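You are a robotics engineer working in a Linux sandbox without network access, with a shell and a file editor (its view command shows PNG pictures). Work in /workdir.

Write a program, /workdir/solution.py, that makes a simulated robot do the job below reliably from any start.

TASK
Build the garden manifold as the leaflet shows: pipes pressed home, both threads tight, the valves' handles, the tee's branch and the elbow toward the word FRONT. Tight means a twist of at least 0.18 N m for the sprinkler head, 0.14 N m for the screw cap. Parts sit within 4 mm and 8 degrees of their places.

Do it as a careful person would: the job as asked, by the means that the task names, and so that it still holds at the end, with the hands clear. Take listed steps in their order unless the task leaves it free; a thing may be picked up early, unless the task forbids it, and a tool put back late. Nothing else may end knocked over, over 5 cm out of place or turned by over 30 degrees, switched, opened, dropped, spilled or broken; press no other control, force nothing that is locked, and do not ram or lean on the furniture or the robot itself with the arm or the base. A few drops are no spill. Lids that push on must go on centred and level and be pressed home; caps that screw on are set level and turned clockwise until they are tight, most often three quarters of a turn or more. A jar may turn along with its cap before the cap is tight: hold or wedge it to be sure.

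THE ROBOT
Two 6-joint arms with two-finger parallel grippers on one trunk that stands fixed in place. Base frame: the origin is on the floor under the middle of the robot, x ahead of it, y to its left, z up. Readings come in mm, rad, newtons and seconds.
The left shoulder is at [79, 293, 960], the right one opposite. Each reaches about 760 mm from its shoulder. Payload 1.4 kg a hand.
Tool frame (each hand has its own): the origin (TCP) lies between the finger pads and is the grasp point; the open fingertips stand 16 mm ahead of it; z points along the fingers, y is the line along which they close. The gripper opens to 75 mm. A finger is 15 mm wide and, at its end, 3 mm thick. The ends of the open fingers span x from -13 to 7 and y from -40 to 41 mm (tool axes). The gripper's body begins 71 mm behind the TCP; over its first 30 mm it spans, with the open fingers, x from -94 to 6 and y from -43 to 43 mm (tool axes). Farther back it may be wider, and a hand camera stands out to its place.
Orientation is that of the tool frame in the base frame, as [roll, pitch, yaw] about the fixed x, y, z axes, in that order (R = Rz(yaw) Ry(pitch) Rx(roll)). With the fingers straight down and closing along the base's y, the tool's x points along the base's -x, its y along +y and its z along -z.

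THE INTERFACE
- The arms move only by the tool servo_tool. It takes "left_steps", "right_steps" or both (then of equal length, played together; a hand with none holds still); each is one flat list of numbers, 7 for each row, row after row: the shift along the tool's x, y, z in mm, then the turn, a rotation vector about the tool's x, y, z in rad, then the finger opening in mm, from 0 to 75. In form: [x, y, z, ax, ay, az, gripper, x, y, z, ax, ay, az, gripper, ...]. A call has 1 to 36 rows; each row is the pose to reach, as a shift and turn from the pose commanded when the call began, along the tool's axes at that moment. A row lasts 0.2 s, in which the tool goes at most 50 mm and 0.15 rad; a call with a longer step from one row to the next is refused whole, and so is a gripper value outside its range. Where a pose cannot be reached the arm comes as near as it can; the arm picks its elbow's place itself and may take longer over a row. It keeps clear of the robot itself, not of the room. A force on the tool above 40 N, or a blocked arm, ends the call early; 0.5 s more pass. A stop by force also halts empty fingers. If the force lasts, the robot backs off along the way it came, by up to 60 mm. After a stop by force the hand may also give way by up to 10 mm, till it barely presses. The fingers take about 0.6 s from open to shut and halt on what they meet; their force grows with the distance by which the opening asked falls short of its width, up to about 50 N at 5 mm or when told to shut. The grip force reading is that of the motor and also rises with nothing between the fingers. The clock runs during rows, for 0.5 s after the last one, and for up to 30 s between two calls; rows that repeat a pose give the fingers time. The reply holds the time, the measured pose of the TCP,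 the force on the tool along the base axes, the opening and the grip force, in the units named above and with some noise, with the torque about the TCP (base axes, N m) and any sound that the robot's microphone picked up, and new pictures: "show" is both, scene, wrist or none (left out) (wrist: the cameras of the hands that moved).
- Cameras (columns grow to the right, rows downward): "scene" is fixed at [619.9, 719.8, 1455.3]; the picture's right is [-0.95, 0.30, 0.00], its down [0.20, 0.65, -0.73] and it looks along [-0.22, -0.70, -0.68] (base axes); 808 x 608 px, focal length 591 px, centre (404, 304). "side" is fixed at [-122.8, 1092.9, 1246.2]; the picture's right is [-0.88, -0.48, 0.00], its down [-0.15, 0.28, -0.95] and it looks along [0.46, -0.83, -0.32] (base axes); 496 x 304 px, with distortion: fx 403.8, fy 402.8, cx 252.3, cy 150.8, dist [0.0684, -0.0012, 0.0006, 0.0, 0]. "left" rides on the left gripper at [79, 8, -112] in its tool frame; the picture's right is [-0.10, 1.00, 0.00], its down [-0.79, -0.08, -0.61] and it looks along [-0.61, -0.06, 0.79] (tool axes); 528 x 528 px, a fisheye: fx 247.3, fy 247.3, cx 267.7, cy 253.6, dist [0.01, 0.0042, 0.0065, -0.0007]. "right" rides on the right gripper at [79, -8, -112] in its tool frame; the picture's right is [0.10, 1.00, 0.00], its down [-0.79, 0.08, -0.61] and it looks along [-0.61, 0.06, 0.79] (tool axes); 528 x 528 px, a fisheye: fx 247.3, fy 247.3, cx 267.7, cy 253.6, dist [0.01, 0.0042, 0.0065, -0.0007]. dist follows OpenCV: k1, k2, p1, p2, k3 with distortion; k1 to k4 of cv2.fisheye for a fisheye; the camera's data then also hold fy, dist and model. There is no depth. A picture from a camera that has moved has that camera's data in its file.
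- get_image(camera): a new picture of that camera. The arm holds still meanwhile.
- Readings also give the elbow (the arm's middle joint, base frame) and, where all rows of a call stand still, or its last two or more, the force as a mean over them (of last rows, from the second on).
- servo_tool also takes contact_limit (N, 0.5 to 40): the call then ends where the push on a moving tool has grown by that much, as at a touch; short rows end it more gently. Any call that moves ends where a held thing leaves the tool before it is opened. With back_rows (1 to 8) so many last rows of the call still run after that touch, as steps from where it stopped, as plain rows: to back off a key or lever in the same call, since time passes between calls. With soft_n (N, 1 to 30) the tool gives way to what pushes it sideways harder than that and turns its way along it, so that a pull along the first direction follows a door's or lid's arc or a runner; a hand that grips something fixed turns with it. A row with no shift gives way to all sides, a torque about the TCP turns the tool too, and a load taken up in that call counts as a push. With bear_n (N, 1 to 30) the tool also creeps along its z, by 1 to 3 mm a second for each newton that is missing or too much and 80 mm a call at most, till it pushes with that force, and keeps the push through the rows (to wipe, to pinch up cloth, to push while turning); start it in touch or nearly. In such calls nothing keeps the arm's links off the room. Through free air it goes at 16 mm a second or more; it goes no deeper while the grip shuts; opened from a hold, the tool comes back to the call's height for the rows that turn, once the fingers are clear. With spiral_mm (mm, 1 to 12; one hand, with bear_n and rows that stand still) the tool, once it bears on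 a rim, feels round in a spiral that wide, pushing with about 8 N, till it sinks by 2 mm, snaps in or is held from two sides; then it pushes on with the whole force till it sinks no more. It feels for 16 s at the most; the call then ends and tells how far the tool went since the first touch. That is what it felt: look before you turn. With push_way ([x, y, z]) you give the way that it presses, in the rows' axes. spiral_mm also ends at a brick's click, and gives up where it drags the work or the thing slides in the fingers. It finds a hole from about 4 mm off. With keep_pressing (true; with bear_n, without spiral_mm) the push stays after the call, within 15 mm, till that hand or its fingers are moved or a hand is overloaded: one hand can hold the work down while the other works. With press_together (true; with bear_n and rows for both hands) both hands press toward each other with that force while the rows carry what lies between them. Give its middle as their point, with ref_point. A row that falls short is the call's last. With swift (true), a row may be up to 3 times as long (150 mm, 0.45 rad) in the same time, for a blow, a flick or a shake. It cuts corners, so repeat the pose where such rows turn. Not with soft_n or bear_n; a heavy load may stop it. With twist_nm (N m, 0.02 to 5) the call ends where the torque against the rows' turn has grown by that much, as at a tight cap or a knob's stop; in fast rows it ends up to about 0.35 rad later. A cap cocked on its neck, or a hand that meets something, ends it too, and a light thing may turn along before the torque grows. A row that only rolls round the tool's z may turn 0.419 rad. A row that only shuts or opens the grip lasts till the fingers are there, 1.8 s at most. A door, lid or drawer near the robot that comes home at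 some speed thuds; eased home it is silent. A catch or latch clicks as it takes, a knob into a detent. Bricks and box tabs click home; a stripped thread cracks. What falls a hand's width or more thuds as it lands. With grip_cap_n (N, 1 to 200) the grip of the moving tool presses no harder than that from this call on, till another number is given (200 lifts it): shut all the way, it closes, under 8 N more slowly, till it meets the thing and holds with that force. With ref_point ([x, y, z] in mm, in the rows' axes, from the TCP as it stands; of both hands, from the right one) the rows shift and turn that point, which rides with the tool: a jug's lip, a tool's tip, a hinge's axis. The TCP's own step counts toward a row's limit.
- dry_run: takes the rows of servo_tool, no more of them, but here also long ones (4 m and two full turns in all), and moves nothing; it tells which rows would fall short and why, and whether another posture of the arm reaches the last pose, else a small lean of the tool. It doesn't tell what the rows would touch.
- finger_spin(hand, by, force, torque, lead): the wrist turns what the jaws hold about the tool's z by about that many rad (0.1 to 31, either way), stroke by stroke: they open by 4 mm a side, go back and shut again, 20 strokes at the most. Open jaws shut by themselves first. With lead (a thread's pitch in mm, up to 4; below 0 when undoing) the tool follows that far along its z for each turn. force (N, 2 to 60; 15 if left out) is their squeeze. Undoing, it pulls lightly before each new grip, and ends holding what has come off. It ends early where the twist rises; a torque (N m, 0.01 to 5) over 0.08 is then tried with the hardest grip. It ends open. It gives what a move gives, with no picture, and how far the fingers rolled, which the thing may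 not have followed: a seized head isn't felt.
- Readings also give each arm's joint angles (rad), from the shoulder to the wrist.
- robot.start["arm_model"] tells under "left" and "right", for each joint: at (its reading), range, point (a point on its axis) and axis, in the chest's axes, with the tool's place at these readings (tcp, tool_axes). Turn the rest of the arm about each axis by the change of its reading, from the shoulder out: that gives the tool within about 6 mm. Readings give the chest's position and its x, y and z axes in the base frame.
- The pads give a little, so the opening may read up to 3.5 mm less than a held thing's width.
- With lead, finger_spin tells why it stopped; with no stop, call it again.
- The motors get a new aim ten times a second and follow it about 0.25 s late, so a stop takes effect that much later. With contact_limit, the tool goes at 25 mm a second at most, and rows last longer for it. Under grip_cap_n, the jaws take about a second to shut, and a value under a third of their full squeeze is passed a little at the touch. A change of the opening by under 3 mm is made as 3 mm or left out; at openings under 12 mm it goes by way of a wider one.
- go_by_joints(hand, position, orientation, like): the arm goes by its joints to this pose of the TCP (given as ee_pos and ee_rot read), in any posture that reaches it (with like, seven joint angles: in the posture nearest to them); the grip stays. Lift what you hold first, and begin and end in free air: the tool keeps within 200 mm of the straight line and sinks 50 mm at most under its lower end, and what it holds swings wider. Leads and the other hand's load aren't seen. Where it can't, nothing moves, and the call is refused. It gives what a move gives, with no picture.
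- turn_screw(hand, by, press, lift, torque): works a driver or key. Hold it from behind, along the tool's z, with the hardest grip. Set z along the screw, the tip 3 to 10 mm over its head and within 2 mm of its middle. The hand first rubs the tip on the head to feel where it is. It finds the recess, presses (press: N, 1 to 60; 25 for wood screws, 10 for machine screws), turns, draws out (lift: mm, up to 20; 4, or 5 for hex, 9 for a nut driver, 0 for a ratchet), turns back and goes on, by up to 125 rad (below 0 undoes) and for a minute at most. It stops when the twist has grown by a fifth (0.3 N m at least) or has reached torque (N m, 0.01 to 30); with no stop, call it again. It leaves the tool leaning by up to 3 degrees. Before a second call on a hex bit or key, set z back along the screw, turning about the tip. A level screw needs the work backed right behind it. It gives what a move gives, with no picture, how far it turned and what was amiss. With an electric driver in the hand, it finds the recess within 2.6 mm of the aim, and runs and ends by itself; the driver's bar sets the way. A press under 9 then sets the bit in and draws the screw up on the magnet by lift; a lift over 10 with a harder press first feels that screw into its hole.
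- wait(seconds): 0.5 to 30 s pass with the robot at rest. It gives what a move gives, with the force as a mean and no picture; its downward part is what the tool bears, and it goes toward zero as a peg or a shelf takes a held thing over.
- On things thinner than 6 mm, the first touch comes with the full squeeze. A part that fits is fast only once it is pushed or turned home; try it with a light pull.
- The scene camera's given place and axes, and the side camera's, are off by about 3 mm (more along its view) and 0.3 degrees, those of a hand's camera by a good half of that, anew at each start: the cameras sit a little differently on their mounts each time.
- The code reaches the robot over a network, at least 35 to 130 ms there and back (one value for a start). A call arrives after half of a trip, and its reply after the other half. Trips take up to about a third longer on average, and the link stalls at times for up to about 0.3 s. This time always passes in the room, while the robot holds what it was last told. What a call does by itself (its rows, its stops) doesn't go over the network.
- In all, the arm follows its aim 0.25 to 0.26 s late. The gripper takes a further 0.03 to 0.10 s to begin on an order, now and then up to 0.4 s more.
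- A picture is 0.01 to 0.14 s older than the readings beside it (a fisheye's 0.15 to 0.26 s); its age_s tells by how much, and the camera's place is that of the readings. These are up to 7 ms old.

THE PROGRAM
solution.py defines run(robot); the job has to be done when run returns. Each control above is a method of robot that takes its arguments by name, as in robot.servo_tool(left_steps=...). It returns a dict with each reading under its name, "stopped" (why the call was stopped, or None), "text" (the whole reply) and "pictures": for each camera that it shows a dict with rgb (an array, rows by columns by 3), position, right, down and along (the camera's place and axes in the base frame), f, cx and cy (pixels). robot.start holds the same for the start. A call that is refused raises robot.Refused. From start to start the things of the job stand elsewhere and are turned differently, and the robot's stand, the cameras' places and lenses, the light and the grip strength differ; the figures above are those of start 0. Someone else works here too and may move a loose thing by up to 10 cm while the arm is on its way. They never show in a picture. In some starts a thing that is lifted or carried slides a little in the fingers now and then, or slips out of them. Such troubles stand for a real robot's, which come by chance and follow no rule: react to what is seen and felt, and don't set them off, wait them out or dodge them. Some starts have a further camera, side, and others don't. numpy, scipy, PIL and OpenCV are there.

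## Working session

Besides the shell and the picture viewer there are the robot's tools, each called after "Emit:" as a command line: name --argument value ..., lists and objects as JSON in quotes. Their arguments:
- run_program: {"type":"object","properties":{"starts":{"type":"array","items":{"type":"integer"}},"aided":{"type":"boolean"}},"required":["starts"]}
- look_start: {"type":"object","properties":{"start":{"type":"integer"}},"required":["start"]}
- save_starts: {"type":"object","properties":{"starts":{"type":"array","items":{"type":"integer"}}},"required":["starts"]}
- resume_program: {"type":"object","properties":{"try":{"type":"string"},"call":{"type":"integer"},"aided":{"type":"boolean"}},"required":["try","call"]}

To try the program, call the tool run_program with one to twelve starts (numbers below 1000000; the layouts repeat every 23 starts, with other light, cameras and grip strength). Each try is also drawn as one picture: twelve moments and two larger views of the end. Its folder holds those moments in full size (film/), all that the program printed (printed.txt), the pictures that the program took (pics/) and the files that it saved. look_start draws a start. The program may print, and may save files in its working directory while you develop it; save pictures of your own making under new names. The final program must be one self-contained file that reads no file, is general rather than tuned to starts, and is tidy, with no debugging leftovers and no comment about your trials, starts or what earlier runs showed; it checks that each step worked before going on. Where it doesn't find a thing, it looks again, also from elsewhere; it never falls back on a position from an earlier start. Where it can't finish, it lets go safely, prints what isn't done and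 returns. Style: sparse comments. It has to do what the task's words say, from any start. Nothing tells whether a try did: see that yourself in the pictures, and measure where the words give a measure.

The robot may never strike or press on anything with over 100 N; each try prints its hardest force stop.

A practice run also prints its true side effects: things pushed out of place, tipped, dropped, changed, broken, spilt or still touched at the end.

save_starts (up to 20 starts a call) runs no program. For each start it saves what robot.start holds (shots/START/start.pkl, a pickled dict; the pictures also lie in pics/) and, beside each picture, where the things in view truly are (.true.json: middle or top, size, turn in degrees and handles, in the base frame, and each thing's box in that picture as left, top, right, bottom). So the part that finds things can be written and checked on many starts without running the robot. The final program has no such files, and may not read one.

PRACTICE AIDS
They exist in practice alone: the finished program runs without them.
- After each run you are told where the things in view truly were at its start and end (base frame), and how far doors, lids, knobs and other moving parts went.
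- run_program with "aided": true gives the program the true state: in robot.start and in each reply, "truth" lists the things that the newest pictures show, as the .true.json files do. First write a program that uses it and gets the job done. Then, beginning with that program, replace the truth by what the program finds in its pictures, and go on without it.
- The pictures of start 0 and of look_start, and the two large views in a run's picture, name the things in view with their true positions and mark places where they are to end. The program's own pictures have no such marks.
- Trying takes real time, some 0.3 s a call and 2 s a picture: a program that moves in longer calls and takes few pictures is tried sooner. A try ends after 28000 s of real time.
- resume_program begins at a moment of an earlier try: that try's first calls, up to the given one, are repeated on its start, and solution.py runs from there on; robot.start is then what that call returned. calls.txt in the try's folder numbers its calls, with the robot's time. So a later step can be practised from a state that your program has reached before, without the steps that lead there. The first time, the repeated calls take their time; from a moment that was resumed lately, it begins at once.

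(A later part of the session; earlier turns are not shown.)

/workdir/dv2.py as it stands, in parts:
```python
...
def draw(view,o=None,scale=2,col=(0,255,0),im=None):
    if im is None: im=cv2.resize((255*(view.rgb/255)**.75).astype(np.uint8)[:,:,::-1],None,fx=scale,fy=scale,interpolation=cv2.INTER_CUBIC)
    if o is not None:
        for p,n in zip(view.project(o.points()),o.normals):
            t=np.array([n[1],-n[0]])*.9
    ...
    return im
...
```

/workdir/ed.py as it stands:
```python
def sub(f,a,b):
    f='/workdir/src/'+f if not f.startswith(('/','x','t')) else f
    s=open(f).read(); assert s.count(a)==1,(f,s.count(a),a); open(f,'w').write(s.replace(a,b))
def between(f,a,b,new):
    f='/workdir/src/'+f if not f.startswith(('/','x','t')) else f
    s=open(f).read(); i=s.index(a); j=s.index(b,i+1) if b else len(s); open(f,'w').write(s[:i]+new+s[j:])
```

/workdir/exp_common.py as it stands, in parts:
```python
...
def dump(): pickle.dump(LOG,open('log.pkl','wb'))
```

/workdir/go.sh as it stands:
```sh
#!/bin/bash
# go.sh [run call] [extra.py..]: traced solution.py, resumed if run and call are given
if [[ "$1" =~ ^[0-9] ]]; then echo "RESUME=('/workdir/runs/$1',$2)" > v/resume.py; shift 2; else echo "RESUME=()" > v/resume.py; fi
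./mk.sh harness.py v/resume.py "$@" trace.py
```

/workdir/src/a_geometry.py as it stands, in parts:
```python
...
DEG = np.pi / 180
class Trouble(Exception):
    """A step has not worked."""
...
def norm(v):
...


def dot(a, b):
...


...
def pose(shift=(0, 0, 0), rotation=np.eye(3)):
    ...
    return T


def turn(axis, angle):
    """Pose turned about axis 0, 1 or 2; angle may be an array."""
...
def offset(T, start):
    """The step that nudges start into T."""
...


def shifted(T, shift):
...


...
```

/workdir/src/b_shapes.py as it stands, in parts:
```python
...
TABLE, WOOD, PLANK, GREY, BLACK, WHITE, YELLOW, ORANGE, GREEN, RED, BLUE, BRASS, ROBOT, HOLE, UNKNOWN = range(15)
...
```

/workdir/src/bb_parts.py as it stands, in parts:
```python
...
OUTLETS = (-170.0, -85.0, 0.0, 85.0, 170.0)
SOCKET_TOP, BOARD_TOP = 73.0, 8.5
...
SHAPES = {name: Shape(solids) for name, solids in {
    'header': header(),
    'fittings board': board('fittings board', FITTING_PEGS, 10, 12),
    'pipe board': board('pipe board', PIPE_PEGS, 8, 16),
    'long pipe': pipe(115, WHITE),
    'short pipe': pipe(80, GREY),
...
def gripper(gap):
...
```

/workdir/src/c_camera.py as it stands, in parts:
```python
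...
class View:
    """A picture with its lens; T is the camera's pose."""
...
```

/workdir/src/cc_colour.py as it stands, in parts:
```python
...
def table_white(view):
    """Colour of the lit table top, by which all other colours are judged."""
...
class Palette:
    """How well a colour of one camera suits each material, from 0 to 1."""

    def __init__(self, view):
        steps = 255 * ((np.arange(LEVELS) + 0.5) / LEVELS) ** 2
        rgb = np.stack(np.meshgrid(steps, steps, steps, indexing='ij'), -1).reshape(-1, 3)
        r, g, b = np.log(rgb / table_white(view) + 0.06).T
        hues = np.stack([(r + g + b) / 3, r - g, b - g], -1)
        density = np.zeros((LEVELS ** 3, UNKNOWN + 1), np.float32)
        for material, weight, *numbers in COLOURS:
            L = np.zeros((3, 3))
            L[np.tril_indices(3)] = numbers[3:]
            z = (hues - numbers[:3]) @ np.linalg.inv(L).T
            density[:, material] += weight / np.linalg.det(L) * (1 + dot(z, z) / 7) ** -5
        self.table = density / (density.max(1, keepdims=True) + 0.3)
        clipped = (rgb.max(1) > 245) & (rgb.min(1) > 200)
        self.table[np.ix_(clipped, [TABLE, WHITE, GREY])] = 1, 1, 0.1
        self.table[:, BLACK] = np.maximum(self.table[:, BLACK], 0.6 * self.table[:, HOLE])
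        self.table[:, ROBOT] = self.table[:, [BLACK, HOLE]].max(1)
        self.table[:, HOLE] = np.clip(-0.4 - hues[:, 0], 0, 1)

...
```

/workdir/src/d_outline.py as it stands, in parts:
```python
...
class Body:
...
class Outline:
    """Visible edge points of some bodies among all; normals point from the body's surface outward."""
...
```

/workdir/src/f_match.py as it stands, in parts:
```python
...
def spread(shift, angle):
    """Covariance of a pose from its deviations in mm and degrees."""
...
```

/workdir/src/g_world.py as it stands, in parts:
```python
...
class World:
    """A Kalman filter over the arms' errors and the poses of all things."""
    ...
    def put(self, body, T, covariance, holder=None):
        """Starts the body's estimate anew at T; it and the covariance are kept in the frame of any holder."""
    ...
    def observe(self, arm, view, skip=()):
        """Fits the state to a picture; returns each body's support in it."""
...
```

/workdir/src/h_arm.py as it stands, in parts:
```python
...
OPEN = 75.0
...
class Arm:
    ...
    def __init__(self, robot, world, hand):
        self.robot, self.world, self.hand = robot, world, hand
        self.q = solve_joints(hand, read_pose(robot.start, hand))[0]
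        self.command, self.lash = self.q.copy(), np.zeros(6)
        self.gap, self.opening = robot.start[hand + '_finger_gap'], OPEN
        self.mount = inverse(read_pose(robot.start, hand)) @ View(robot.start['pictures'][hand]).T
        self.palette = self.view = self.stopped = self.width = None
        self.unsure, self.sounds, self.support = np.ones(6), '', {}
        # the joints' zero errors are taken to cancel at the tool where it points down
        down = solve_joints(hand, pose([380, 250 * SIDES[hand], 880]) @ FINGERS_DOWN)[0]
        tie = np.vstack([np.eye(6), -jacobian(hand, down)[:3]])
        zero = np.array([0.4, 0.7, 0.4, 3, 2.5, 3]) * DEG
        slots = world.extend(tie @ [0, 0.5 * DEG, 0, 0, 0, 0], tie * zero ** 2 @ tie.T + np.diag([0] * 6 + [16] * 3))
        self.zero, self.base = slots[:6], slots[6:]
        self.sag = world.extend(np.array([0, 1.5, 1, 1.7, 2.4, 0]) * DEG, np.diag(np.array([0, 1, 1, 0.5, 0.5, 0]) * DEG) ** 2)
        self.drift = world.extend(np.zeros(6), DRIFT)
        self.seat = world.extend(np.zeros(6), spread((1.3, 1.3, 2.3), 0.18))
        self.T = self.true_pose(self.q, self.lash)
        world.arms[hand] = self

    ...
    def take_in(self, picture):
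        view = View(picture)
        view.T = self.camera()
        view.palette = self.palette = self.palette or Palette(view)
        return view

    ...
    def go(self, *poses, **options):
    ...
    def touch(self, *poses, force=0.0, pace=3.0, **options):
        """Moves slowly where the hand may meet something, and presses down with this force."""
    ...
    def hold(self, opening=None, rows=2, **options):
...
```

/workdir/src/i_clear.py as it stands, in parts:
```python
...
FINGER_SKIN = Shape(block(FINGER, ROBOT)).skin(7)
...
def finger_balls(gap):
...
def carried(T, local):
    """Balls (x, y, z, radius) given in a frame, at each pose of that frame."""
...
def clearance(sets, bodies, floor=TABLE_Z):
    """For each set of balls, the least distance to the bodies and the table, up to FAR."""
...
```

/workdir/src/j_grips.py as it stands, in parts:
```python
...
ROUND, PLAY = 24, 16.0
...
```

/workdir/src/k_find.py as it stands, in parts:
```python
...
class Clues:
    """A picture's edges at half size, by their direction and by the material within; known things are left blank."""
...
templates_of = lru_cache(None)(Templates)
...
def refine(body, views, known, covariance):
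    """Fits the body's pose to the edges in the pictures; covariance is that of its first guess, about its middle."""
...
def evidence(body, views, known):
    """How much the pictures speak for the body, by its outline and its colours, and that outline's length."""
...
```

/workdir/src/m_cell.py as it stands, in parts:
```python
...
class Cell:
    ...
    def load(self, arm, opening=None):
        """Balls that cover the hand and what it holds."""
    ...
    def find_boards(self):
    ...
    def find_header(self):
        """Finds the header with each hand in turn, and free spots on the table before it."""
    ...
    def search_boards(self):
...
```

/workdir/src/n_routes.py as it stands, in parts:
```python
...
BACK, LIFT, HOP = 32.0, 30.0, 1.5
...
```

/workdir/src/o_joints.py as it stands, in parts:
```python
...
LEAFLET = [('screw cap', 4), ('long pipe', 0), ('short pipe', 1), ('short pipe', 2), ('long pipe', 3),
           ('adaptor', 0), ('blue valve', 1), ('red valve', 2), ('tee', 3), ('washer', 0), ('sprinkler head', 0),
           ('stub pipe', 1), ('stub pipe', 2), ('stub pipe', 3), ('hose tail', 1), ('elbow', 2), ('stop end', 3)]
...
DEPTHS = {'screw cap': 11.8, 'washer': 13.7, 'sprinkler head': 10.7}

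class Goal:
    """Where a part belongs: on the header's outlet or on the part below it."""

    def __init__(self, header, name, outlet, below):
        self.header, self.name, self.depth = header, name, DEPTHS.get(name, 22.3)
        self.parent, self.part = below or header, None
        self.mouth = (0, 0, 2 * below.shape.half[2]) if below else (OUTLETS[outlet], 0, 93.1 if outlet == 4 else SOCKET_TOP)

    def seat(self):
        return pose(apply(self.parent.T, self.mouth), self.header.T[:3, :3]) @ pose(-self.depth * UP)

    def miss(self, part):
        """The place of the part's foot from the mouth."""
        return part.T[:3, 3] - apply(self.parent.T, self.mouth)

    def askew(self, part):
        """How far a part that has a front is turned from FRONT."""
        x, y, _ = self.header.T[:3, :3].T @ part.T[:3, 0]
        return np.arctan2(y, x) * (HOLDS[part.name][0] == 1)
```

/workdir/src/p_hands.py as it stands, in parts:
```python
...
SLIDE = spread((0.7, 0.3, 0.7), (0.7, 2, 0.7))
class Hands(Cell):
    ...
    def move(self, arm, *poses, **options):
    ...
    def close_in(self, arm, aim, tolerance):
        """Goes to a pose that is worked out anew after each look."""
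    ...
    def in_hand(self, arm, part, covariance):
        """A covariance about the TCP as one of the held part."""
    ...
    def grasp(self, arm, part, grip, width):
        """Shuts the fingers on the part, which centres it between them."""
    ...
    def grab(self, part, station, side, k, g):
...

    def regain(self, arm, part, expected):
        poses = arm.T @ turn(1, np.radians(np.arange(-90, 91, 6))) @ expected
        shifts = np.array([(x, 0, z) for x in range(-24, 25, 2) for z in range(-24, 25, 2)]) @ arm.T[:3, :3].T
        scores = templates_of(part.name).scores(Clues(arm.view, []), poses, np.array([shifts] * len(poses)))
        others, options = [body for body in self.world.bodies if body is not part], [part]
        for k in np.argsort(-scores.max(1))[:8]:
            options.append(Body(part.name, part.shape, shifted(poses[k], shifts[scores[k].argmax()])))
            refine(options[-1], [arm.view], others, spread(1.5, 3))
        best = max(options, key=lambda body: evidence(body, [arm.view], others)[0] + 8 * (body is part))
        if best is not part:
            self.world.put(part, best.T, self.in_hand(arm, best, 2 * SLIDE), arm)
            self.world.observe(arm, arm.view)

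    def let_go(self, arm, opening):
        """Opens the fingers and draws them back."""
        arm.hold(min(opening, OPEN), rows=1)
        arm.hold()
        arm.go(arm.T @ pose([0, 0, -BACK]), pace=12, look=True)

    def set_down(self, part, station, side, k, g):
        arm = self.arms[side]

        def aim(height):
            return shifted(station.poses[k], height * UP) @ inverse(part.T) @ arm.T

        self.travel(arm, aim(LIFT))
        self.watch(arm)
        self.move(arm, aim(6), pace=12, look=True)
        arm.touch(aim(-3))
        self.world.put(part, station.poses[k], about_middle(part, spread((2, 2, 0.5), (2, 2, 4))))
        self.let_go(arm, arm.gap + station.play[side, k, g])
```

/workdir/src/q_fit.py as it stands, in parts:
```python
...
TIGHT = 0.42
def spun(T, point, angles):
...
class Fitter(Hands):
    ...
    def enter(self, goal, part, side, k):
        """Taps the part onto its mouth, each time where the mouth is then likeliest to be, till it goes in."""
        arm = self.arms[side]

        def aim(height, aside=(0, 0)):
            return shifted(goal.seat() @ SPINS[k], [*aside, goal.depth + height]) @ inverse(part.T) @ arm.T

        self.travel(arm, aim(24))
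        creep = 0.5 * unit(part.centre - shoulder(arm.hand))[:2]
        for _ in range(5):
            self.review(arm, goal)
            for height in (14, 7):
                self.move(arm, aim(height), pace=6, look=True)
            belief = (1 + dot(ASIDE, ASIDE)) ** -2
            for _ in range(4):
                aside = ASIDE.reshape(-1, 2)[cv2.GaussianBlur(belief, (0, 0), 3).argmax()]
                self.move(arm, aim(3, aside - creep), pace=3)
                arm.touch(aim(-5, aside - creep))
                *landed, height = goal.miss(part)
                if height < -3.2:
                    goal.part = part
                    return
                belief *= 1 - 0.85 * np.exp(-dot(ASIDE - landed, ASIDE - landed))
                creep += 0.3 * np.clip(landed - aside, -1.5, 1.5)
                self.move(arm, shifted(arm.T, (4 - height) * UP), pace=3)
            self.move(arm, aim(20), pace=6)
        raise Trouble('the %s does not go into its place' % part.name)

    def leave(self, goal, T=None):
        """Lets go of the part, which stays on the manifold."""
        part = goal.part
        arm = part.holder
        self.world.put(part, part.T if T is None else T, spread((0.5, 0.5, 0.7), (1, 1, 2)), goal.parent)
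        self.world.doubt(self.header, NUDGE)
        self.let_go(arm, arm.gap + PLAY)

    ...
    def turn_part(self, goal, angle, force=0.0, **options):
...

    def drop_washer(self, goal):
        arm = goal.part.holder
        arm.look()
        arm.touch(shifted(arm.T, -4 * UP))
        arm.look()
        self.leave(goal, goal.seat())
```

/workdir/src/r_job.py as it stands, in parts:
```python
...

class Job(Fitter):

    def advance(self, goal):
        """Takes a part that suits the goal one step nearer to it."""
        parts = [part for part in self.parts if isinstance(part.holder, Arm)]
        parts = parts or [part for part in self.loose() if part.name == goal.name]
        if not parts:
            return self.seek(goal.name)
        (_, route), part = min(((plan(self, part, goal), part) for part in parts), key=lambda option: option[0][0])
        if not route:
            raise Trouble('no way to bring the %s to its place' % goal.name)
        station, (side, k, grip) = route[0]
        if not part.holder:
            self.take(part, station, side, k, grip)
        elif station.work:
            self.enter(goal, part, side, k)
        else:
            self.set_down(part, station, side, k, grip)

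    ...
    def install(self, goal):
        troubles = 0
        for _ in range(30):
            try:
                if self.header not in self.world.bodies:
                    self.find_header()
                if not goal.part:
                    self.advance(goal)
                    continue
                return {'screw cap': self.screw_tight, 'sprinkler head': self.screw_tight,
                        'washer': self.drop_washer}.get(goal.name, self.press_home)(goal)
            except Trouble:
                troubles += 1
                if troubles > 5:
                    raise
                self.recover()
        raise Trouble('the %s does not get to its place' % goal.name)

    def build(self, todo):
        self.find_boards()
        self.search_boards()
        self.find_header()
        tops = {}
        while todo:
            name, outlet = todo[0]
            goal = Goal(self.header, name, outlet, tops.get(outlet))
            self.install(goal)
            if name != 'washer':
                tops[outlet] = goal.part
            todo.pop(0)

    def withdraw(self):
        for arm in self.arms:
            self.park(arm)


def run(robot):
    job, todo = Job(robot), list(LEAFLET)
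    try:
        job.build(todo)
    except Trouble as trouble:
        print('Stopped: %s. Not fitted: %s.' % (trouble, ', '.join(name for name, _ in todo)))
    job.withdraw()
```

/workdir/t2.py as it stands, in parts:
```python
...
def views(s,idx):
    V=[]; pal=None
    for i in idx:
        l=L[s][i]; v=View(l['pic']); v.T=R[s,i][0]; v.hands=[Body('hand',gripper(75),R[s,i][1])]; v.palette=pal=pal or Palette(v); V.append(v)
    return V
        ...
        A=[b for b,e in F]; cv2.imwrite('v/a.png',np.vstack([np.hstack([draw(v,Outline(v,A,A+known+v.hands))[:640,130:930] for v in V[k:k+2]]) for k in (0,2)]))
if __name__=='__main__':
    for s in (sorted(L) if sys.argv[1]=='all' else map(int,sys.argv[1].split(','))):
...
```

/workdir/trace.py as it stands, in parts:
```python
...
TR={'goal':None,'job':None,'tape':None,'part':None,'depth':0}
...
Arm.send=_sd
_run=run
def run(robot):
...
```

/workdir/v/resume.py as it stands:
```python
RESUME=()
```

```bash
cd /workdir; cut -c1-330 runs/020_start60/out.txt | head -90; echo ....; tail -25 runs/020_start60/out.txt | cut -c1-200
```

```text
>find_boards #0 t=0 
    1l travel<find_boards g74.9 F(-0 0 1) Tz0.06
    2r travel<find_boards g74.9 F(1 0 -1) Tz-0.01
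>search 2 ['long pipe', 'long pipe', 'short pipe', 'short pipe', 'stub pipe', 'stub pipe', 'stub pipe'] [[279.0, 128.0], [634.0, 452.0]]
    3l travel<look_at g74.9 F(-0 -1 1) Tz0.02
    4l travel<look_at g74.9 F(-2 -1 -0) Tz0.05
    5l travel<look_at g74.9 F(0 0 0) Tz-0.01
    6l travel<look_at g74.9 F(0 -1 -1) Tz-0.03
   find long (515 254)43 short(480 315)41 short(452 248)42 long (543 322)41 stub (416 310)51 stub (389 242)55 stub (353 303)41
  searched 7s 6 missing [] long (515 254 787); long (543 322 786); short(480 315 768); short(452 248 769); stub (416 310 758); stub (389 242 759); stub (353 303 759)
>search 6 ['screw cap', 'adaptor', 'blue valve', 'red valve', 'tee', 'washer', 'sprinkler head', 'hose tail', 'elbow', 'stop end'] [[299.0, -608.0], [640.0, -217.0]]
    7r travel<look_at g74.9 F(-2 1 0) Tz0.01
    8r travel<look_at g74.9 F(-2 0 0) Tz0.02
    9r travel<look_at g74.9 F(3 0 0) Tz-0.03
    10r travel<look_at g74.9 F(-1 -1 0) Tz0.02
    11r travel<look_at g74.9 F(1 -1 0) Tz0.03
    12r travel<look_at g74.9 F(-3 -0 -0) Tz0.03
   find red v(552 -410)45 blue (552 -355)48 tee(547 -465)50 sprin(376 -411)51 hose (490 -366)48 elbow(453 -438)26 stop (429 -484)41 adapt(412 -252)52 washe(375 -356)29 screw(365 -504)41
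    13r travel<look_at g74.9 F(2 0 0) Tz-0.02
    14r travel<look_at g74.9 F(1 0 -0) Tz-0.03
   find adapt(412 -252)51
  searched 68s 14 missing [] screw(365 -504 740); adapt(412 -252 743); blue (552 -355 768); red v(551 -410 768); tee(547 -465 768); washe(375 -356 739); sprin(375 -410 752); hose (490 -366 756); elbow(453 -438 756); stop (429 -484 744)
>find_header #14 t=83 
    15r travel<park g74.9 F(0 1 -0) Tz0.02
    16l travel<find_header g74.9 F(-2 2 -1) Tz-0.01
    17l travel<park g74.9 F(2 0 3) Tz0.04
    18r travel<find_header g74.9 F(0 -1 1) Tz0.05
>install #18 t=106 == screw cap
 >grab #18 t=106 screw cap R at(366 -505 731) axis(-0.1 0.0 1.0) tilt14 reach364 grip(-1 0 19) cost0.2 play16
    19r travel<grab g47.1 F(-1 0 2) Tz-0.01 s40 T(1.9 0.8 -2.3) t0 y60.0
      sure screw cap 23
    20r grab<take g47.1 F(-2 1 -0) Tz0.05 s49 T(2.3 0.7 -2.6) t0 y60.0
    21r close_in<grab g47.1 F(-1 1 1) Tz0.03 s44 T(2.4 0.6 -2.7) t0 y60.0
    22r close_in<grab g47.1 F(-1 -0 0) Tz-0.01 s41 T(2.4 0.6 -2.6) t0 y60.0
    23r grasp<grab g30.7 F(-1 1 -0) Tz-0.01
    24r grasp<grab g30.7 F(-1 0 0) Tz0.00
    25r take<advance g30.7 F(-0 -1 -1) Tz0.03
    26r watch<take g30.7 F(-1 0 -0) Tz-0.02 hand(0.6 -0.1 9.4) s67 T(1.6 0.5 -2.6) t0 y60.0
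      sure screw cap 47
      sure screw cap 47
 >enter #26 t=125 
    27r travel<enter g30.7 F(-3 -0 -0) Tz0.06 miss(0.9 0.2 21.4) lean0.1
    28r watch<review g30.7 F(-2 0 0) Tz-0.02 miss(0.2 -0.4 22.1) lean0.4 hand(0.6 -0.1 9.2) s50 T(0.9 0.3 -0.7) t3 y84.0 |66 T(1.1 0.9 0.5) t0 y-90.0
      sure screw cap 33
      sure screw cap 33
      sure header 50
    29r enter<advance g30.7 F(0 0 -0) Tz0.02 miss(-0.7 -0.4 13.8) lean1.1 hand(0.5 -0.1 9.3) s43 T(0.7 0.1 -0.4) t3 y84.0 |66 T(1.4 0.8 0.5) t0 y-90.0
    30r enter<advance g30.7 F(2 0 -1) Tz0.03 miss(-1.4 -0.8 5.1) lean0.5 hand(0.5 -0.1 9.4) s47 T(1.3 0.6 -0.7) t3 y84.0 |65 T(1.3 0.8 0.5) t0 y-90.0
    31r enter<advance g30.7 F(-2 0 -0) Tz-0.03 miss(1.0 0.4 4.3) lean0.1
    32r touch<enter g30.7 F(-2 -1 1) Tz-0.02 miss(-0.2 0.3 -6.2) lean0.4
 >screw_tight #32 t=136 
    33r touch<screw_tight g30.7 F(-2 -0 5) Tz0.02 miss(-0.4 -0.0 -6.7) lean0.4
    34r touch<turn_part g30.7 F(-1 1 3) Tz0.06 miss(-0.2 -0.2 -6.4) lean0.4
  >leave #34 t=139 
    35r let_go<leave g46.8 F(-1 0 -1) Tz0.02 miss(-0.2 -0.2 -6.4) lean0.4
    36r let_go<leave g46.8 F(0 -1 0) Tz0.02 miss(-0.2 -0.2 -6.4) lean0.4
    37r let_go<leave g46.8 F(-1 -0 -1) Tz0.03 miss(-0.2 -0.1 -5.8) lean0.4 s67 T(1.1 0.7 -1.0) t0 y73.0 |64 T(1.2 0.7 0.4) t0 y-90.0
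  >grab #37 t=143 screw cap R at(519 -211 808) axis(0.0 0.0 1.0) tilt7 reach467 grip(-1 0 16) cost0.5 play16
    38r travel<grab g46.8 F(-2 -2 0) Tz0.03 miss(0.2 -0.8 -5.4) lean0.2 s43 T(0.6 1.8 -1.4) t0 y73.0 |64 T(1.0 1.1 0.5) t0 y-90.0
      sure screw cap 26
    39r grab<screw_tight g46.8 F(-0 -1 2) Tz-0.02 miss(0.0 -0.8 -5.5) lean0.3 s27 T(0.6 1.9 -1.3) t0 y73.0 |67 T(0.8 1.2 0.5) t0 y-90.0
    40r close_in<grab g46.8 F(-0 -1 1) Tz0.00 miss(-0.0 -0.7 -5.6) lean0.8 s33 T(0.6 2.0 -1.2) t0 y73.0 |61 T(0.8 1.2 0.5) t0 y-90.0
    41r close_in<grab g46.8 F(-0 1 -0) Tz0.01 miss(-0.0 -0.7 -5.6) lean1.0 s32 T(0.6 2.0 -1.2) t0 y73.0 |61 T(0.8 1.2 0.5) t0 y-90.0
    42r close_in<grab g46.8 F(0 -0 0) Tz-0.01 miss(-0.1 -0.6 -5.6) lean1.2 s30 T(0.6 2.0 -1.2) t0 y73.0 |64 T(0.7 1.3 0.5) t0 y-90.0
    43r grasp<grab g30.9 F(-0 -1 1) Tz0.04 miss(-0.1 -0.6 -5.6) lean1.2
    44r grasp<grab g30.9 F(0 1 2) Tz-0.03 miss(-0.1 -0.6 -5.6) lean1.2
    46r touch<turn_part g30.9 F(3 1 3) Tz0.00 miss(-0.2 -1.5 -6.7) lean1.8
    47r touch<screw_tight g30.9 F(0 0 -0) Tz0.05 miss(-0.2 -1.3 -6.9) lean1.8
  >leave #47 t=167 
    48r let_go<leave g46.8 F(-2 -1 -0) Tz0.00 miss(-0.2 -1.3 -6.9) lean1.8
    49r let_go<leave g46.8 F(-1 0 0) Tz-0.03 miss(-0.2 -1.3 -6.9) lean1.8
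    50r let_go<leave g46.8 F(0 0 -1) Tz0.04 miss(-0.0 -0.5 -7.0) lean2.2 s67 T(0.8 1.0 0.2) t0 y-92.0 |61 T(0.9 0.9 0.5) t0 y-90.0
  >grab #50 t=170 screw cap R at(519 -211 806) axis(0.0 0.0 1.0) tilt7 reach467 grip(-1 0 16) cost0.5 play16
    51r travel<grab g46.8 F(-1 1 -0) Tz-0.02 miss(-0.1 -0.6 -6.7) lean0.8 s40 T(0.5 1.7 -0.3) t0 y-92.0 |63 T(0.7 1.2 0.5) t0 y-90.0
      sure screw cap 25
    52r grab<screw_tight g46.8 F(0 -0 1) Tz0.02 miss(-0.1 -0.8 -6.5) lean0.8 s27 T(0.5 1.9 -0.4) t0 y-92.0 |64 T(0.6 1.3 0.5) t0 y-90.0
    53r close_in<grab g46.8 F(-2 -0 0) Tz-0.03 miss(-0.1 -0.9 -6.4) lean1.0 s33 T(0.5 2.1 -0.5) t0 y-92.0 |60 T(0.6 1.3 0.6) t0 y-90.0
    54r close_in<grab g46.8 F(-2 -1 0) Tz-0.03 miss(-0.2 -1.0 -6.3) lean1.2 s33 T(0.5 2.2 -0.6) t0 y-92.0 |63 T(0.6 1.3 0.6) t0 y-90.0
    55r close_in<grab g46.8 F(-2 0 -0) Tz0.07 miss(-0.2 -1.0 -6.4) lean1.3 s33 T(0.5 2.2 -0.6) t0 y-92.0 |63 T(0.6 1.3 0.6) t0 y-90.0
    56r grasp<grab g30.7 F(-3 0 -1) Tz0.03 miss(-0.2 -1.0 -6.4) lean1.3
    57r grasp<grab g30.7 F(-3 -1 0) Tz0.01 miss(-0.2 -1.0 -6.4) lean1.3
    59r touch<turn_part g30.7 F(3 1 0) Tz0.07 miss(-0.1 -1.6 -7.4) lean0.8
    60r touch<screw_tight g30.7 F(0 0 -1) Tz0.01 miss(0.1 -1.4 -7.2) lean0.8
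  >leave #60 t=197 
    61r let_go<leave g46.8 F(0 0 0) Tz-0.03 miss(0.1 -1.4 -7.2) lean0.8
    62r let_go<leave g46.8 F(0 0 1) Tz-0.02 miss(0.1 -1.4 -7.2) lean0.8
    63r let_go<leave g46.8 F(-0 -0 -1) Tz-0.01 miss(0.1 -0.6 -7.4) lean1.1 s62 T(0.9 0.8 -0.5) t0 y104.0 |61 T(1.1 0.5 0.5) t0 y-90.0
  >grab #63 t=200 screw cap R at(519 -211 806) axis(0.0 0.0 1.0) tilt7 reach467 grip(-1 0 16) cost0.5 play16
    64r travel<grab g46.8 F(-1 0 1) Tz0.03 miss(0.0 -1.1 -7.2) lean0.5 s42 T(0.6 1.9 -0.7) t0 y104.0 |66 T(1.0 0.9 0.6) t0 y-90.0
      sure screw cap 26
....
    131r let_go<leave g46.8 F(-2 -0 0) Tz0.02 miss(-1.4 -1.4 -11.4) lean0.6
    132r let_go<leave g46.8 F(-1 0 0) Tz-0.03 miss(-1.4 -1.4 -11.4) lean0.6
    133r let_go<leave g46.8 F(-2 -0 -1) Tz0.01 miss(-1.2 -0.8 -10.7) lean0.5 s57 T(1.3 1.2 -1.3) t0 y84.0 |65 T(0.6 0.6 0.6) t0 y-90.0
>install #133 t=356 == long pipe
 >grab #133 t=356 long pipe L at(513 256 729) axis(0.0 -0.0 1.0) tilt21 reach455 grip(0 0 50) cost0.1 play16
    134r travel<park g46.8 F(1 -0 2) Tz-0.04
!!TROUBLE grab 134 no clear way for the left arm
 >recover #134 t=360 
 >grab #134 t=360 long pipe L at(513 256 729) axis(0.0 -0.0 1.0) tilt21 reach455 grip(0 0 50) cost0.1 play16
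!!TROUBLE grab 134 no clear way for the left arm
 >recover #134 t=360 
 >grab #134 t=360 long pipe L at(513 256 729) axis(0.0 -0.0 1.0) tilt21 reach455 grip(0 0 50) cost0.1 play16
!!TROUBLE grab 134 no clear way for the left arm
 >recover #134 t=360 
 >grab #134 t=360 long pipe L at(513 256 729) axis(0.0 -0.0 1.0) tilt21 reach455 grip(0 0 50) cost0.1 play16
!!TROUBLE grab 134 no clear way for the left arm
 >recover #134 t=360 
 >grab #134 t=360 long pipe L at(513 256 729) axis(0.0 -0.0 1.0) tilt21 reach455 grip(0 0 50) cost0.1 play16
!!TROUBLE grab 134 no clear way for the left arm
 >recover #134 t=360 
 >grab #134 t=360 long pipe L at(513 256 729) axis(0.0 -0.0 1.0) tilt21 reach455 grip(0 0 50) cost0.1 play16
!!TROUBLE grab 134 no clear way for the left arm
Stopped: no clear way for the left arm. Not fitted: long pipe, short pipe.
>withdraw #134 t=360 
END calls 134 clock 359.6 cpu 102
```

```bash
cd /workdir; cut -c1-330 runs/020_start55/out.txt | grep -v 'travel<look_at' | tail -n +8 | head -90
```

```text
>search 10 ['screw cap', 'adaptor', 'blue valve', 'red valve', 'tee', 'washer', 'sprinkler head', 'hose tail', 'elbow', 'stop end'] [[297.0, -615.0], [644.0, -217.0]]
   find red v(553 -410)37 blue (554 -355)39 tee(549 -465)42 sprin(377 -411)49 hose (469 -383)42 adapt(438 -327)33 elbow(454 -438)21 washe(376 -356)24 stop (324 -292)32 screw(392 -493)26
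   find washe(376 -356)31 elbow(454 -438)24 stop (327 -294)33
  searched 92s 22 missing [] screw(392 -492 740); adapt(438 -327 752); blue (554 -355 767); red v(554 -410 767); tee(549 -465 768); washe(376 -356 738); sprin(377 -411 752); hose (469 -383 756); elbow(454 -438 756); stop (327 -294 734)(0.8 -0.5 -0.1)
>find_header #22 t=132 
    23r travel<park g75.1 F(-2 1 -2) Tz0.02
    24l travel<find_header g75.1 F(-2 2 -1) Tz-0.01
    25l travel<park g75.1 F(1 0 0) Tz0.01
    26r travel<find_header g75.1 F(-1 1 1) Tz0.03
>install #26 t=169 == screw cap
 >grab #26 t=169 screw cap R at(392 -494 730) axis(-0.0 0.0 1.0) tilt8 reach383 grip(-1 0 19) cost0.2 play16
    27r travel<grab g46.9 F(-0 -0 1) Tz0.01 s36 T(-0.8 2.3 -2.3) t0 y29.0
      sure screw cap 21
    28r grab<take g46.9 F(-0 0 1) Tz-0.02 s30 T(-0.7 2.2 -2.5) t0 y29.0
    29r close_in<grab g46.9 F(-1 -0 1) Tz-0.02 s26 T(-0.6 2.1 -2.6) t0 y29.0
    30r close_in<grab g46.9 F(-0 0 -0) Tz0.00 s20 T(-0.6 2.0 -2.6) t0 y29.0
    31r close_in<grab g46.9 F(-0 1 1) Tz0.01 s27 T(-0.5 1.9 -2.7) t0 y29.0
    32r grasp<grab g30.9 F(-0 0 1) Tz0.00
    33r grasp<grab g30.9 F(0 0 1) Tz-0.01
    34r take<advance g30.9 F(0 -0 -1) Tz-0.02
    35r watch<take g30.9 F(1 1 -1) Tz0.00 hand(1.3 0.1 10.0) s37 T(-0.8 1.9 -2.0) t0 y29.0
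      sure screw cap 22
 >regain #35 t=190 
      sure screw cap 22
 >enter #35 t=190 
    36r travel<enter g30.9 F(-2 -1 0) Tz0.00 miss(-1.7 -0.4 23.6) lean0.4
    37r watch<review g30.9 F(-1 -0 0) Tz0.00 miss(-2.2 -1.6 23.3) lean0.9 hand(1.2 0.0 10.2) s26 T(1.7 0.4 -1.1) t1 y72.0 |58 T(3.5 0.9 0.1) t0 y-93.0
      sure screw cap 14
  >regain #37 t=196 
      sure screw cap 19
      sure header 43
    38r enter<advance g30.9 F(-4 -0 0) Tz-0.04 miss(5.6 -3.0 6.2) lean29.9 hand(-3.9 0.7 24.8) s28 T(-3.8 0.6 13.4) t16 y73.0 |62 T(3.3 0.8 0.2) t0 y-93.0
    39r enter<advance g30.9 F(-4 -0 -0) Tz0.00 miss(1.3 -3.5 4.3) lean29.0 hand(-3.9 0.7 24.7) s21 T(-2.9 0.1 14.2) t17 y72.0 |62 T(3.0 0.9 0.2) t0 y-93.0
    41r enter<advance g30.9 F(0 1 -1) Tz-0.04 miss(-6.9 -5.6 -1.7) lean26.8
    43r touch<enter g30.9 F(3 1 3) Tz-0.02 miss(-12.9 -7.0 -7.8) lean25.4
 >screw_tight #43 t=218 
    44r touch<screw_tight g30.9 F(-0 -1 1) Tz0.02 miss(57.0 -5.8 3.0) lean48.3
    45r touch<turn_part g30.9 F(2 0 -0) Tz0.06
  >leave #45 t=222 
    46r let_go<leave g46.9 F(0 -0 -0) Tz0.01 HEARD thud
    47r let_go<leave g46.9 F(1 -0 0) Tz0.03
    48r let_go<leave g46.9 F(2 -0 0) Tz0.02 s1 T(-29.9 0.7 -136.3) t180 y125.0
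  >grab #48 t=226 screw cap R at(598 -214 863) axis(-0.9 0.2 0.3) tilt51 reach533 grip(4 0 15) cost1.3 play16
    49r travel<grab g46.9 F(-3 -2 0) Tz0.01 s1 T(-30.4 0.2 -136.4) t180 y125.0
      sure screw cap -39
!!TROUBLE grab 49 the screw cap is not where it was
 >recover #49 t=230 
 >screw_tight #49 t=230 
  >grab #49 t=230 screw cap R at(598 -213 863) axis(-0.9 0.2 0.3) tilt51 reach534 grip(4 0 15) cost1.3 play16
    50r travel<grab g46.9 F(-0 -0 0) Tz0.00 s1 T(-30.9 -0.3 -136.5) t180 y125.0
      sure screw cap -39
!!TROUBLE grab 50 the screw cap is not where it was
 >recover #50 t=232 
 >screw_tight #50 t=232 
  >grab #50 t=232 screw cap R at(599 -213 863) axis(-0.9 0.2 0.3) tilt51 reach534 grip(4 0 15) cost1.3 play16
    51r travel<grab g46.9 F(-2 -2 -1) Tz0.00 s1 T(-31.2 -0.4 -136.6) t180 y125.0
      sure screw cap -40
!!TROUBLE grab 51 the screw cap is not where it was
 >recover #51 t=233 
 >screw_tight #51 t=233 
  >grab #51 t=233 screw cap R at(599 -212 863) axis(-0.9 0.2 0.3) tilt51 reach534 grip(4 0 15) cost1.3 play16
    52r travel<grab g46.9 F(-2 -1 0) Tz0.01 s1 T(-31.6 -0.5 -136.6) t180 y125.0
      sure screw cap -39
!!TROUBLE grab 52 the screw cap is not where it was
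 >recover #52 t=235 
 >screw_tight #52 t=235 
  >grab #52 t=235 screw cap R at(599 -212 863) axis(-0.9 0.2 0.3) tilt51 reach535 grip(4 0 15) cost1.3 play16
    53r travel<grab g46.9 F(-2 -1 -0) Tz-0.01 s1 T(-31.8 -0.5 -136.7) t180 y125.0
      sure screw cap -39
!!TROUBLE grab 53 the screw cap is not where it was
 >recover #53 t=237 
 >screw_tight #53 t=237 
  >grab #53 t=237 screw cap R at(600 -212 864) axis(-0.9 0.2 0.3) tilt51 reach535 grip(4 0 15) cost1.3 play16
    54r travel<grab g46.9 F(-2 -1 -0) Tz0.01 s1 T(-32.2 -0.6 -136.8) t180 y125.0
      sure screw cap -39
!!TROUBLE grab 54 the screw cap is not where it was
Stopped: the screw cap is not where it was. Not fitted: screw cap, long pipe, short pipe.
>withdraw #54 t=238 
    55r travel<park g46.9 F(1 0 0) Tz-0.02
END calls 55 clock 242.3 cpu 125
```

```bash
cd /workdir; python - <<'E'
from ed import *
between('r_job.py','    def build(self','    def withdraw','''    def survey(self):
        self.find_boards()
        self.search_boards()
        self.find_header()

    def build(self):
        for goal in self.goals:
            if not goal.done:
                self.install(goal)
                goal.done = True

''')
between('r_job.py','def run(robot)',None,'''def run(robot):
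    job = Job(robot)
    try:
        job.survey()
        job.build()
    except Trouble as trouble:
        print('Stopped: %s. Not fitted: %s.' % (trouble, ', '.join(goal.name for goal in job.goals if not goal.done)))
    job.withdraw()
''')
sub('r_job.py','''class Job(Fitter):

''','''class Job(Fitter):

    def __init__(self, robot):
        super().__init__(robot)
        self.goals, tops = [], {}
        for name, outlet in LEAFLET:
            self.goals.append(Goal(self.header, name, outlet, tops.get(outlet)))
            if name != 'washer':
                tops[outlet] = self.goals[-1]

''')
between('o_joints.py','class Goal','    def seat','''class Goal:
    """Where a part belongs: on the header's outlet or on the part of the goal below it."""

    def __init__(self, header, name, outlet, below):
        self.header, self.name, self.below, self.depth = header, name, below, DEPTHS.get(name, 22.3)
        self.mouth = ((0, 0, 2 * SHAPES[below.name].half[2]) if below
                      else (OUTLETS[outlet], 0, 93.1 if outlet == 4 else SOCKET_TOP))
        self.part, self.done = None, False

    @property
    def parent(self):
        return self.below.part if self.below else self.header

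''')
E
cat > harness.py <<'E'
import pickle,hashlib,glob,os,time,traceback,sys
np.set_printoptions(precision=2,suppress=True,linewidth=170)
def _strip(r):
    r=dict(r)
    if r.get('pictures'): r['pictures']={c:{**p,'rgb':hashlib.md5(np.ascontiguousarray(p['rgb']).tobytes()).hexdigest()} for c,p in r['pictures'].items()}
    return r
def load_tape(folder):
    log=pickle.load(open(folder+'/tape.pkl','rb'))
    if not os.path.exists(folder+'/hash.pkl'): pickle.dump({hashlib.md5(np.ascontiguousarray(cv2.imread(f)[:,:,::-1]).tobytes()).hexdigest():os.path.abspath(f) for f in glob.glob(folder+'/pics/*.png')},open(folder+'/hash.pkl','wb'))
    return log,pickle.load(open(folder+'/hash.pkl','rb'))
def _fill(r,files):
    r=dict(r)
    if r.get('pictures'): r['pictures']={c:{**p,'rgb':np.ascontiguousarray(cv2.imread(files[p['rgb']])[:,:,::-1])} for c,p in r['pictures'].items()}
    return r
class TapeEnd(BaseException): pass
class Tape:
    def __init__(self,robot,n=0):
        self.robot=robot; self.n=n; self.Refused=robot.Refused; self.start=self.last=robot.start; self.log={n:['start',{},_strip(robot.start)]}
    def __getattr__(self,name):
        if name.startswith('_'): raise AttributeError(name)
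        def call(**args):
            self.n+=1
            try: r=getattr(self.robot,name)(**args)
            except self.Refused as x: self.log[self.n]=[name,args,str(x)]; raise
            self.log[self.n]=[name,args,_strip(r)]; self.last=r; return r
        return call
    def save(self): pickle.dump(self.log,open('tape.pkl','wb'))
class _P(pickle.Pickler):
    def persistent_id(s,o):
        if isinstance(o,type) and globals().get(o.__name__) is o: return ('c',o.__name__)
        if isinstance(o,Shape):
            for n,v in SHAPES.items():
                if v is o: return ('s',n)
        if isinstance(o,Tape): return ('r',0)
        if isinstance(o,View): return ('v',0)
        if isinstance(o,Palette): return ('p',tuple(o.white))
def snapshot(job,f): _P(open(f,'wb')).dump(job)
def restore(f,robot=None):
    class U(pickle.Unpickler):
        def persistent_load(s,k): return {'c':lambda:globals()[k[1]],'s':lambda:SHAPES[k[1]],'r':lambda:robot,'v':lambda:None,'p':lambda:Palette(np.array(k[1]))}[k[0]]()
    return U(open(f,'rb')).load()
def said(r): return ' | '.join(l for l in r['text'].split('\n') if 'joints allow' not in l and not l.startswith(('left_','right_','clock','chest','truth','[','{',' ')))[:400]
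E
python - <<'E'
from ed import *
sub('cc_colour.py','''    def __init__(self, view):
        steps''','''    def __init__(self, white):
        self.white, steps''')
sub('cc_colour.py',"self.white, steps = 255","self.white, steps = white, 255")
sub('cc_colour.py',"rgb / table_white(view)","rgb / white")
sub('h_arm.py',"Palette(view)","Palette(table_white(view))")
sub('t2.py',"Palette(v)","Palette(table_white(v))")
between('trace.py',"_run=run",None,'''_obs=World.observe
def _ob(self,arm,view,*a,**k):
    r=_obs(self,arm,view,*a,**k); t=TR['tape']; t.log[t.n][3:]=[dict(hand=arm.hand,view=view.T,tool=arm.T,gap=arm.gap,white=arm.palette.white,bodies=[(b.name,b.T,b.holder is arm) for b in self.bodies])]; return r
World.observe=_ob
def _snap(name):
    f=getattr(Job,name)
    def g(self,*a,**k): snapshot(self,'s%d.pkl'%TR['tape'].n); return f(self,*a,**k)
    setattr(Job,name,g)
for _n in ('advance','press_home','screw_tight','drop_washer'): _snap(_n)
if RESUME:
    def _init(self,robot):
        self.__dict__=restore('%s/s%d.pkl'%RESUME,robot).__dict__; TR['part']=next((p for p in self.parts if isinstance(p.holder,Arm)),None)
    Job.__init__=_init; Job.survey=lambda self:None
_build=Job.build
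def _b(self):
    goals=self.goals; self.goals=goals[:globals().get('UPTO',99)]
    try: _build(self)
    finally: self.goals=goals; snapshot(self,'end.pkl')
Job.build=_b
_run=run
def run(robot):
    robot=TR['tape']=Tape(robot,*RESUME[1:]); out=sys.stdout; sys.stdout=open('out.txt','w',buffering=1); t=time.process_time()
    try: _run(robot)
    except TapeEnd: pass
    except Exception: traceback.print_exc(file=sys.stdout); print('CRASH',file=out)
    print('END calls',robot.n,'clock',robot.last['clock'],'cpu %.0f'%(time.process_time()-t)); sys.stdout=out; robot.save()
''')
E
cat > pv.py <<'E'
# pv.py run call[,call..] [zoom half cx cy] : wrist pictures of these calls; O=0 leaves out the overlay
from dv2 import *
exec(open('/workdir/harness.py').read())
def folder(r): return glob.glob('/workdir/runs/'+r+'*')[0] if not os.path.exists('/workdir/runs/'+r) else '/workdir/runs/'+r
_pal={}
def look_of(log,files,n):
    while len(log[n])<4: n+=1
    e=log[n][3]; v=View(_fill(log[n][2],files)['pictures'][e['hand']]); v.T=e['view']; v.hands=[Body('hand',gripper(round(e['gap'])),e['tool'])]
    k=tuple(e['white']); v.palette=_pal[k]=_pal.get(k) or Palette(e['white']); B=[Body(m,SHAPES[m],T) for m,T,h in e['bodies']]
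    for b,(m,T,h) in zip(B,e['bodies']): b.held=h
    return n,v,B
def tile(ims,f='v/a.png',w=1100):
    k=max(1,min(len(ims),int(w/ims[0].shape[1]))); ims=ims+[ims[0]*0]*(-len(ims)%k); cv2.imwrite(f,np.vstack([np.hstack(ims[i:i+k]) for i in range(0,len(ims),k)]))
def crop(v,B,z,half,cx,cy,text=''):
    im=draw(v,Outline(v,B,B+v.hands) if B else None,z); cx,cy=np.clip([cx,cy],half,528-half); im=im[int(z*(cy-half)):,int(z*(cx-half)):][:int(2*z*half),:int(2*z*half)].copy(); cv2.putText(im,text,(3,14),0,.5,(0,0,255)); return im
if __name__=='__main__':
    log,files=load_tape(folder(sys.argv[1])); z,half,cx,cy=[float(x) for x in (sys.argv[3:]+['2','80','267','220'][len(sys.argv)-3:])]; ims=[]
    for n in map(int,sys.argv[2].split(',')):
        n,v,B=look_of(log,files,n); ims.append(crop(v,B*(os.environ.get('O')!='0'),z,half,cx,cy,str(n)))
    tile(ims)
E
cat > x6.py <<'E'
UPTO=0
def _go(self):
    for g in self.goals: self.advance(g); self.advance(g); break
Job.build=_go
E
echo "UPTO=3" > x6.py; ./go.sh x6.py
python - <<'E'
from dv2 import *
exec(open('harness.py').read())
ims=[]
for r,ns in (('020_start55',(28,31,35,37)),('020_start60',(22,26,28,42))):
    log,files=load_tape('runs/'+r)
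    for n in ns:
        p=_fill(log[n][2],files)['pictures']['right']['rgb']; ims.append(cv2.resize(p[185:275,222:312,::-1],None,fx=3,fy=3,interpolation=cv2.INTER_CUBIC))
cv2.imwrite('v/a.png',np.vstack([np.hstack(ims[:4]),np.hstack(ims[4:])]))
E
```

```text
(no output)
```

View /workdir/v/a.png

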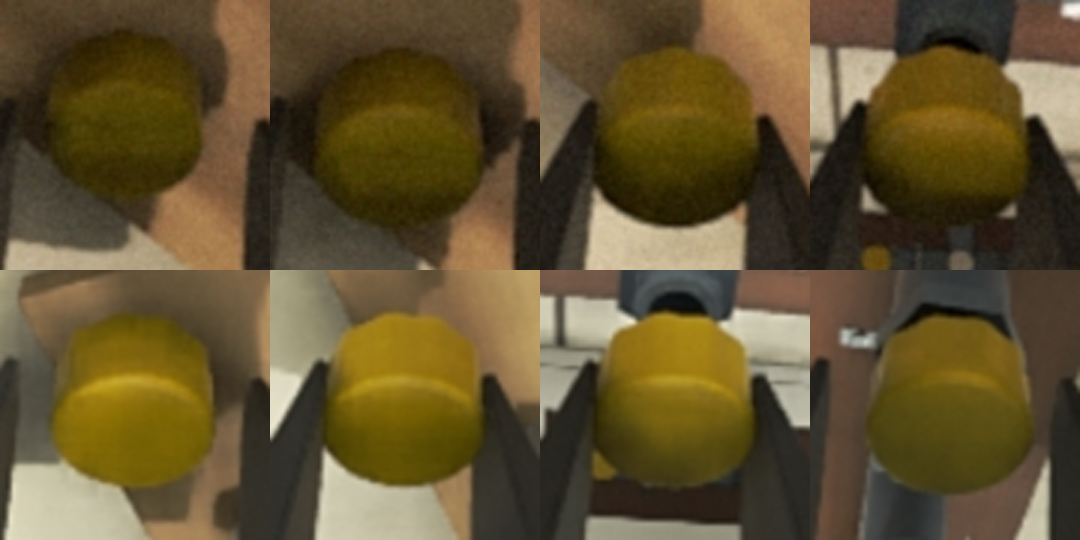

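```bash
cd /workdir; cat col2.py | head -40; python - <<'E'
from ed import *
sub('cc_colour.py','''            z = (hues - numbers[:3]) @ np.linalg.inv(L).T
            density[:, material] += weight / np.linalg.det(L) * (1 + dot(z, z) / 7) ** -5
''','''            for share, shade in ((1, (0, 0, 0)), (0.3 * (material in (YELLOW, ORANGE, GREEN, RED, BLUE)), (0.5, 0, 0.2 * numbers[2]))):
                z = (hues + shade - numbers[:3]) @ np.linalg.inv(L).T
                density[:, material] += share * weight / np.linalg.det(L) * (1 + dot(z, z) / 7) ** -5
''')
between('p_hands.py','    def regain','    def let_go','''    def regain(self, arm, part, expected):
        """Looks for the part in all the ways in which it could be between the fingers."""
        poses = arm.T @ turn(1, np.radians(np.arange(-90, 91, 6))) @ expected
        shifts = np.array([(x, 0, z) for x in range(-24, 25, 2) for z in range(-24, 25, 2)]) @ arm.T[:3, :3].T
        scores = templates_of(part.name).scores(Clues(arm.view, []), poses, np.array([shifts] * len(poses)))
        others, options = [body for body in self.world.bodies if body is not part], [part]
        pads = carried(arm.T, finger_balls(arm.gap)[FINGER_SKIN[:, 2].repeat(2).reshape(-1, 2).T.ravel() < 12])
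        for k in np.argsort(-scores.max(1))[:8]:
            body = Body(part.name, part.shape, shifted(poses[k], shifts[scores[k].argmax()]))
            refine(body, [arm.view], others, spread(1.5, 3))
            if abs(clearance(pads, [body])) < 2.5:
                options.append(body)
        best = max(options, key=lambda body: evidence(body, [arm.view], others)[0] + 20 * (body is part))
        if best is not part:
            self.world.put(part, best.T, self.in_hand(arm, best, 2 * SLIDE), arm)
            self.world.observe(arm, arm.view)

''')
sub('p_hands.py',"finger_balls(arm.gap)[FINGER_SKIN[:, 2].repeat(2).reshape(-1, 2).T.ravel() < 12])","finger_balls(arm.gap) - [0, 0, 4, 0])")
between('p_hands.py','    def let_go','    def set_down','''    def let_go(self, arm, opening, back=BACK):
        """Opens the fingers and draws them back."""
        arm.hold(min(opening, OPEN), rows=1)
        if back:
            arm.go(arm.T @ pose([0, 0, -back]), pace=12, look=True)

''')
sub('q_fit.py',"def leave(self, goal, T=None):","def leave(self, goal, T=None, back=BACK):")
sub('q_fit.py',"self.let_go(arm, arm.gap + PLAY)","self.let_go(arm, arm.gap + PLAY, back)")
sub('q_fit.py',"if height < -3.2:","if height < -3.2 and norm(landed) < 4:")
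between('q_fit.py',"        arm = self.arms[side]\n        for _ in range(30):","    def drop_washer",'''        arm, tool, width = self.arms[side], station.grips.tools[grip], station.grips.widths[grip]
        self.grab(part, station, side, k, grip)
        for _ in range(30):
            start = part.T
            tight = False
            if not self.turn_part(goal, -(count - 1) * 15 * DEG, 3, twist_nm=0.2):
                for _ in range(8):
                    self.turn_part(goal, -0.08, 3)
                    tight = arm.torque[2] > TIGHT
                    if tight:
                        break
            arm.touch(arm.T)
            self.leave(goal, back=BACK * tight)
            if tight:
                return
            turned = offset(start, part.T)[5]
            self.move(arm, *spun(arm.T, part.T[:3, 3], np.linspace(0, turned, int(abs(turned) / 0.085) + 2)[1:]))
            self.world.put(part, pose(part.T[:3, 3], station.poses[k, :3, :3]), spread(1, (1, 1, 0.1)), goal.parent)
            self.close_in(arm, lambda: part.T @ tool, 1.5)
            self.grasp(arm, part, tool, width)
        raise Trouble('the %s does not get tight' % part.name)

''')
sub('r_job.py',"                if not goal.part:\n","                if goal.part not in self.world.bodies:\n                    goal.part = None\n")
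E
echo "UPTO=17" > x6.py; ./go.sh x6.py; (for i in $(seq 12); do sleep 20; ps -eo pcpu,rss,args --sort=-pcpu | head -4 | cut -c1-150; done > v/ps.txt 2>&1 &)
```

```text
from dv2 import *
X=np.load('colours.npy'); rng=np.random.default_rng(0)
names='TABLE WOOD PLANK GREY BLACK WHITE YELLOW ORANGE GREEN RED BLUE BRASS HOLE STEEL ROBOT'.split()
K=dict(TABLE=3,WOOD=2,PLANK=2,GREY=3,BLACK=2,WHITE=2,YELLOW=2,ORANGE=2,GREEN=1,RED=2,BLUE=2,BRASS=2,HOLE=1)
def em(x,k):
    o=np.argsort(x[:,0]); r=np.zeros((len(x),k))
    for j,c in enumerate(np.array_split(o,k)): r[c,j]=1
    for it in range(60):
        w=r.sum(0); mu=r.T@x/w[:,None]; C=np.array([((x-mu[j])*r[:,j:j+1]).T@(x-mu[j])/w[j]+np.diag([.08,.012,.012])**2 for j in range(k)])
        L=np.stack([w[j]/w.sum()*np.exp(-.5*dot((x-mu[j])@np.linalg.inv(C[j]),x-mu[j]))/np.sqrt(np.linalg.det(C[j])) for j in range(k)],1)
        r=L/(L.sum(1,keepdims=True)+.02*2)
    return w/w.sum(),mu,C
rows=[]
for n,k in K.items():
    x=X[X[:,3]==names.index(n),:3]; w,mu,C=em(x,k)
    for j in range(k):
        L=np.linalg.cholesky(C[j]); rows.append(f"    ({n}, "+', '.join('%g'%(round(v,2)+0) for v in [w[j],*mu[j]])+', '+', '.join('%g'%(round(v,3)+0) for v in L[np.tril_indices(3)])+'),')
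print('\n'.join(rows))
```

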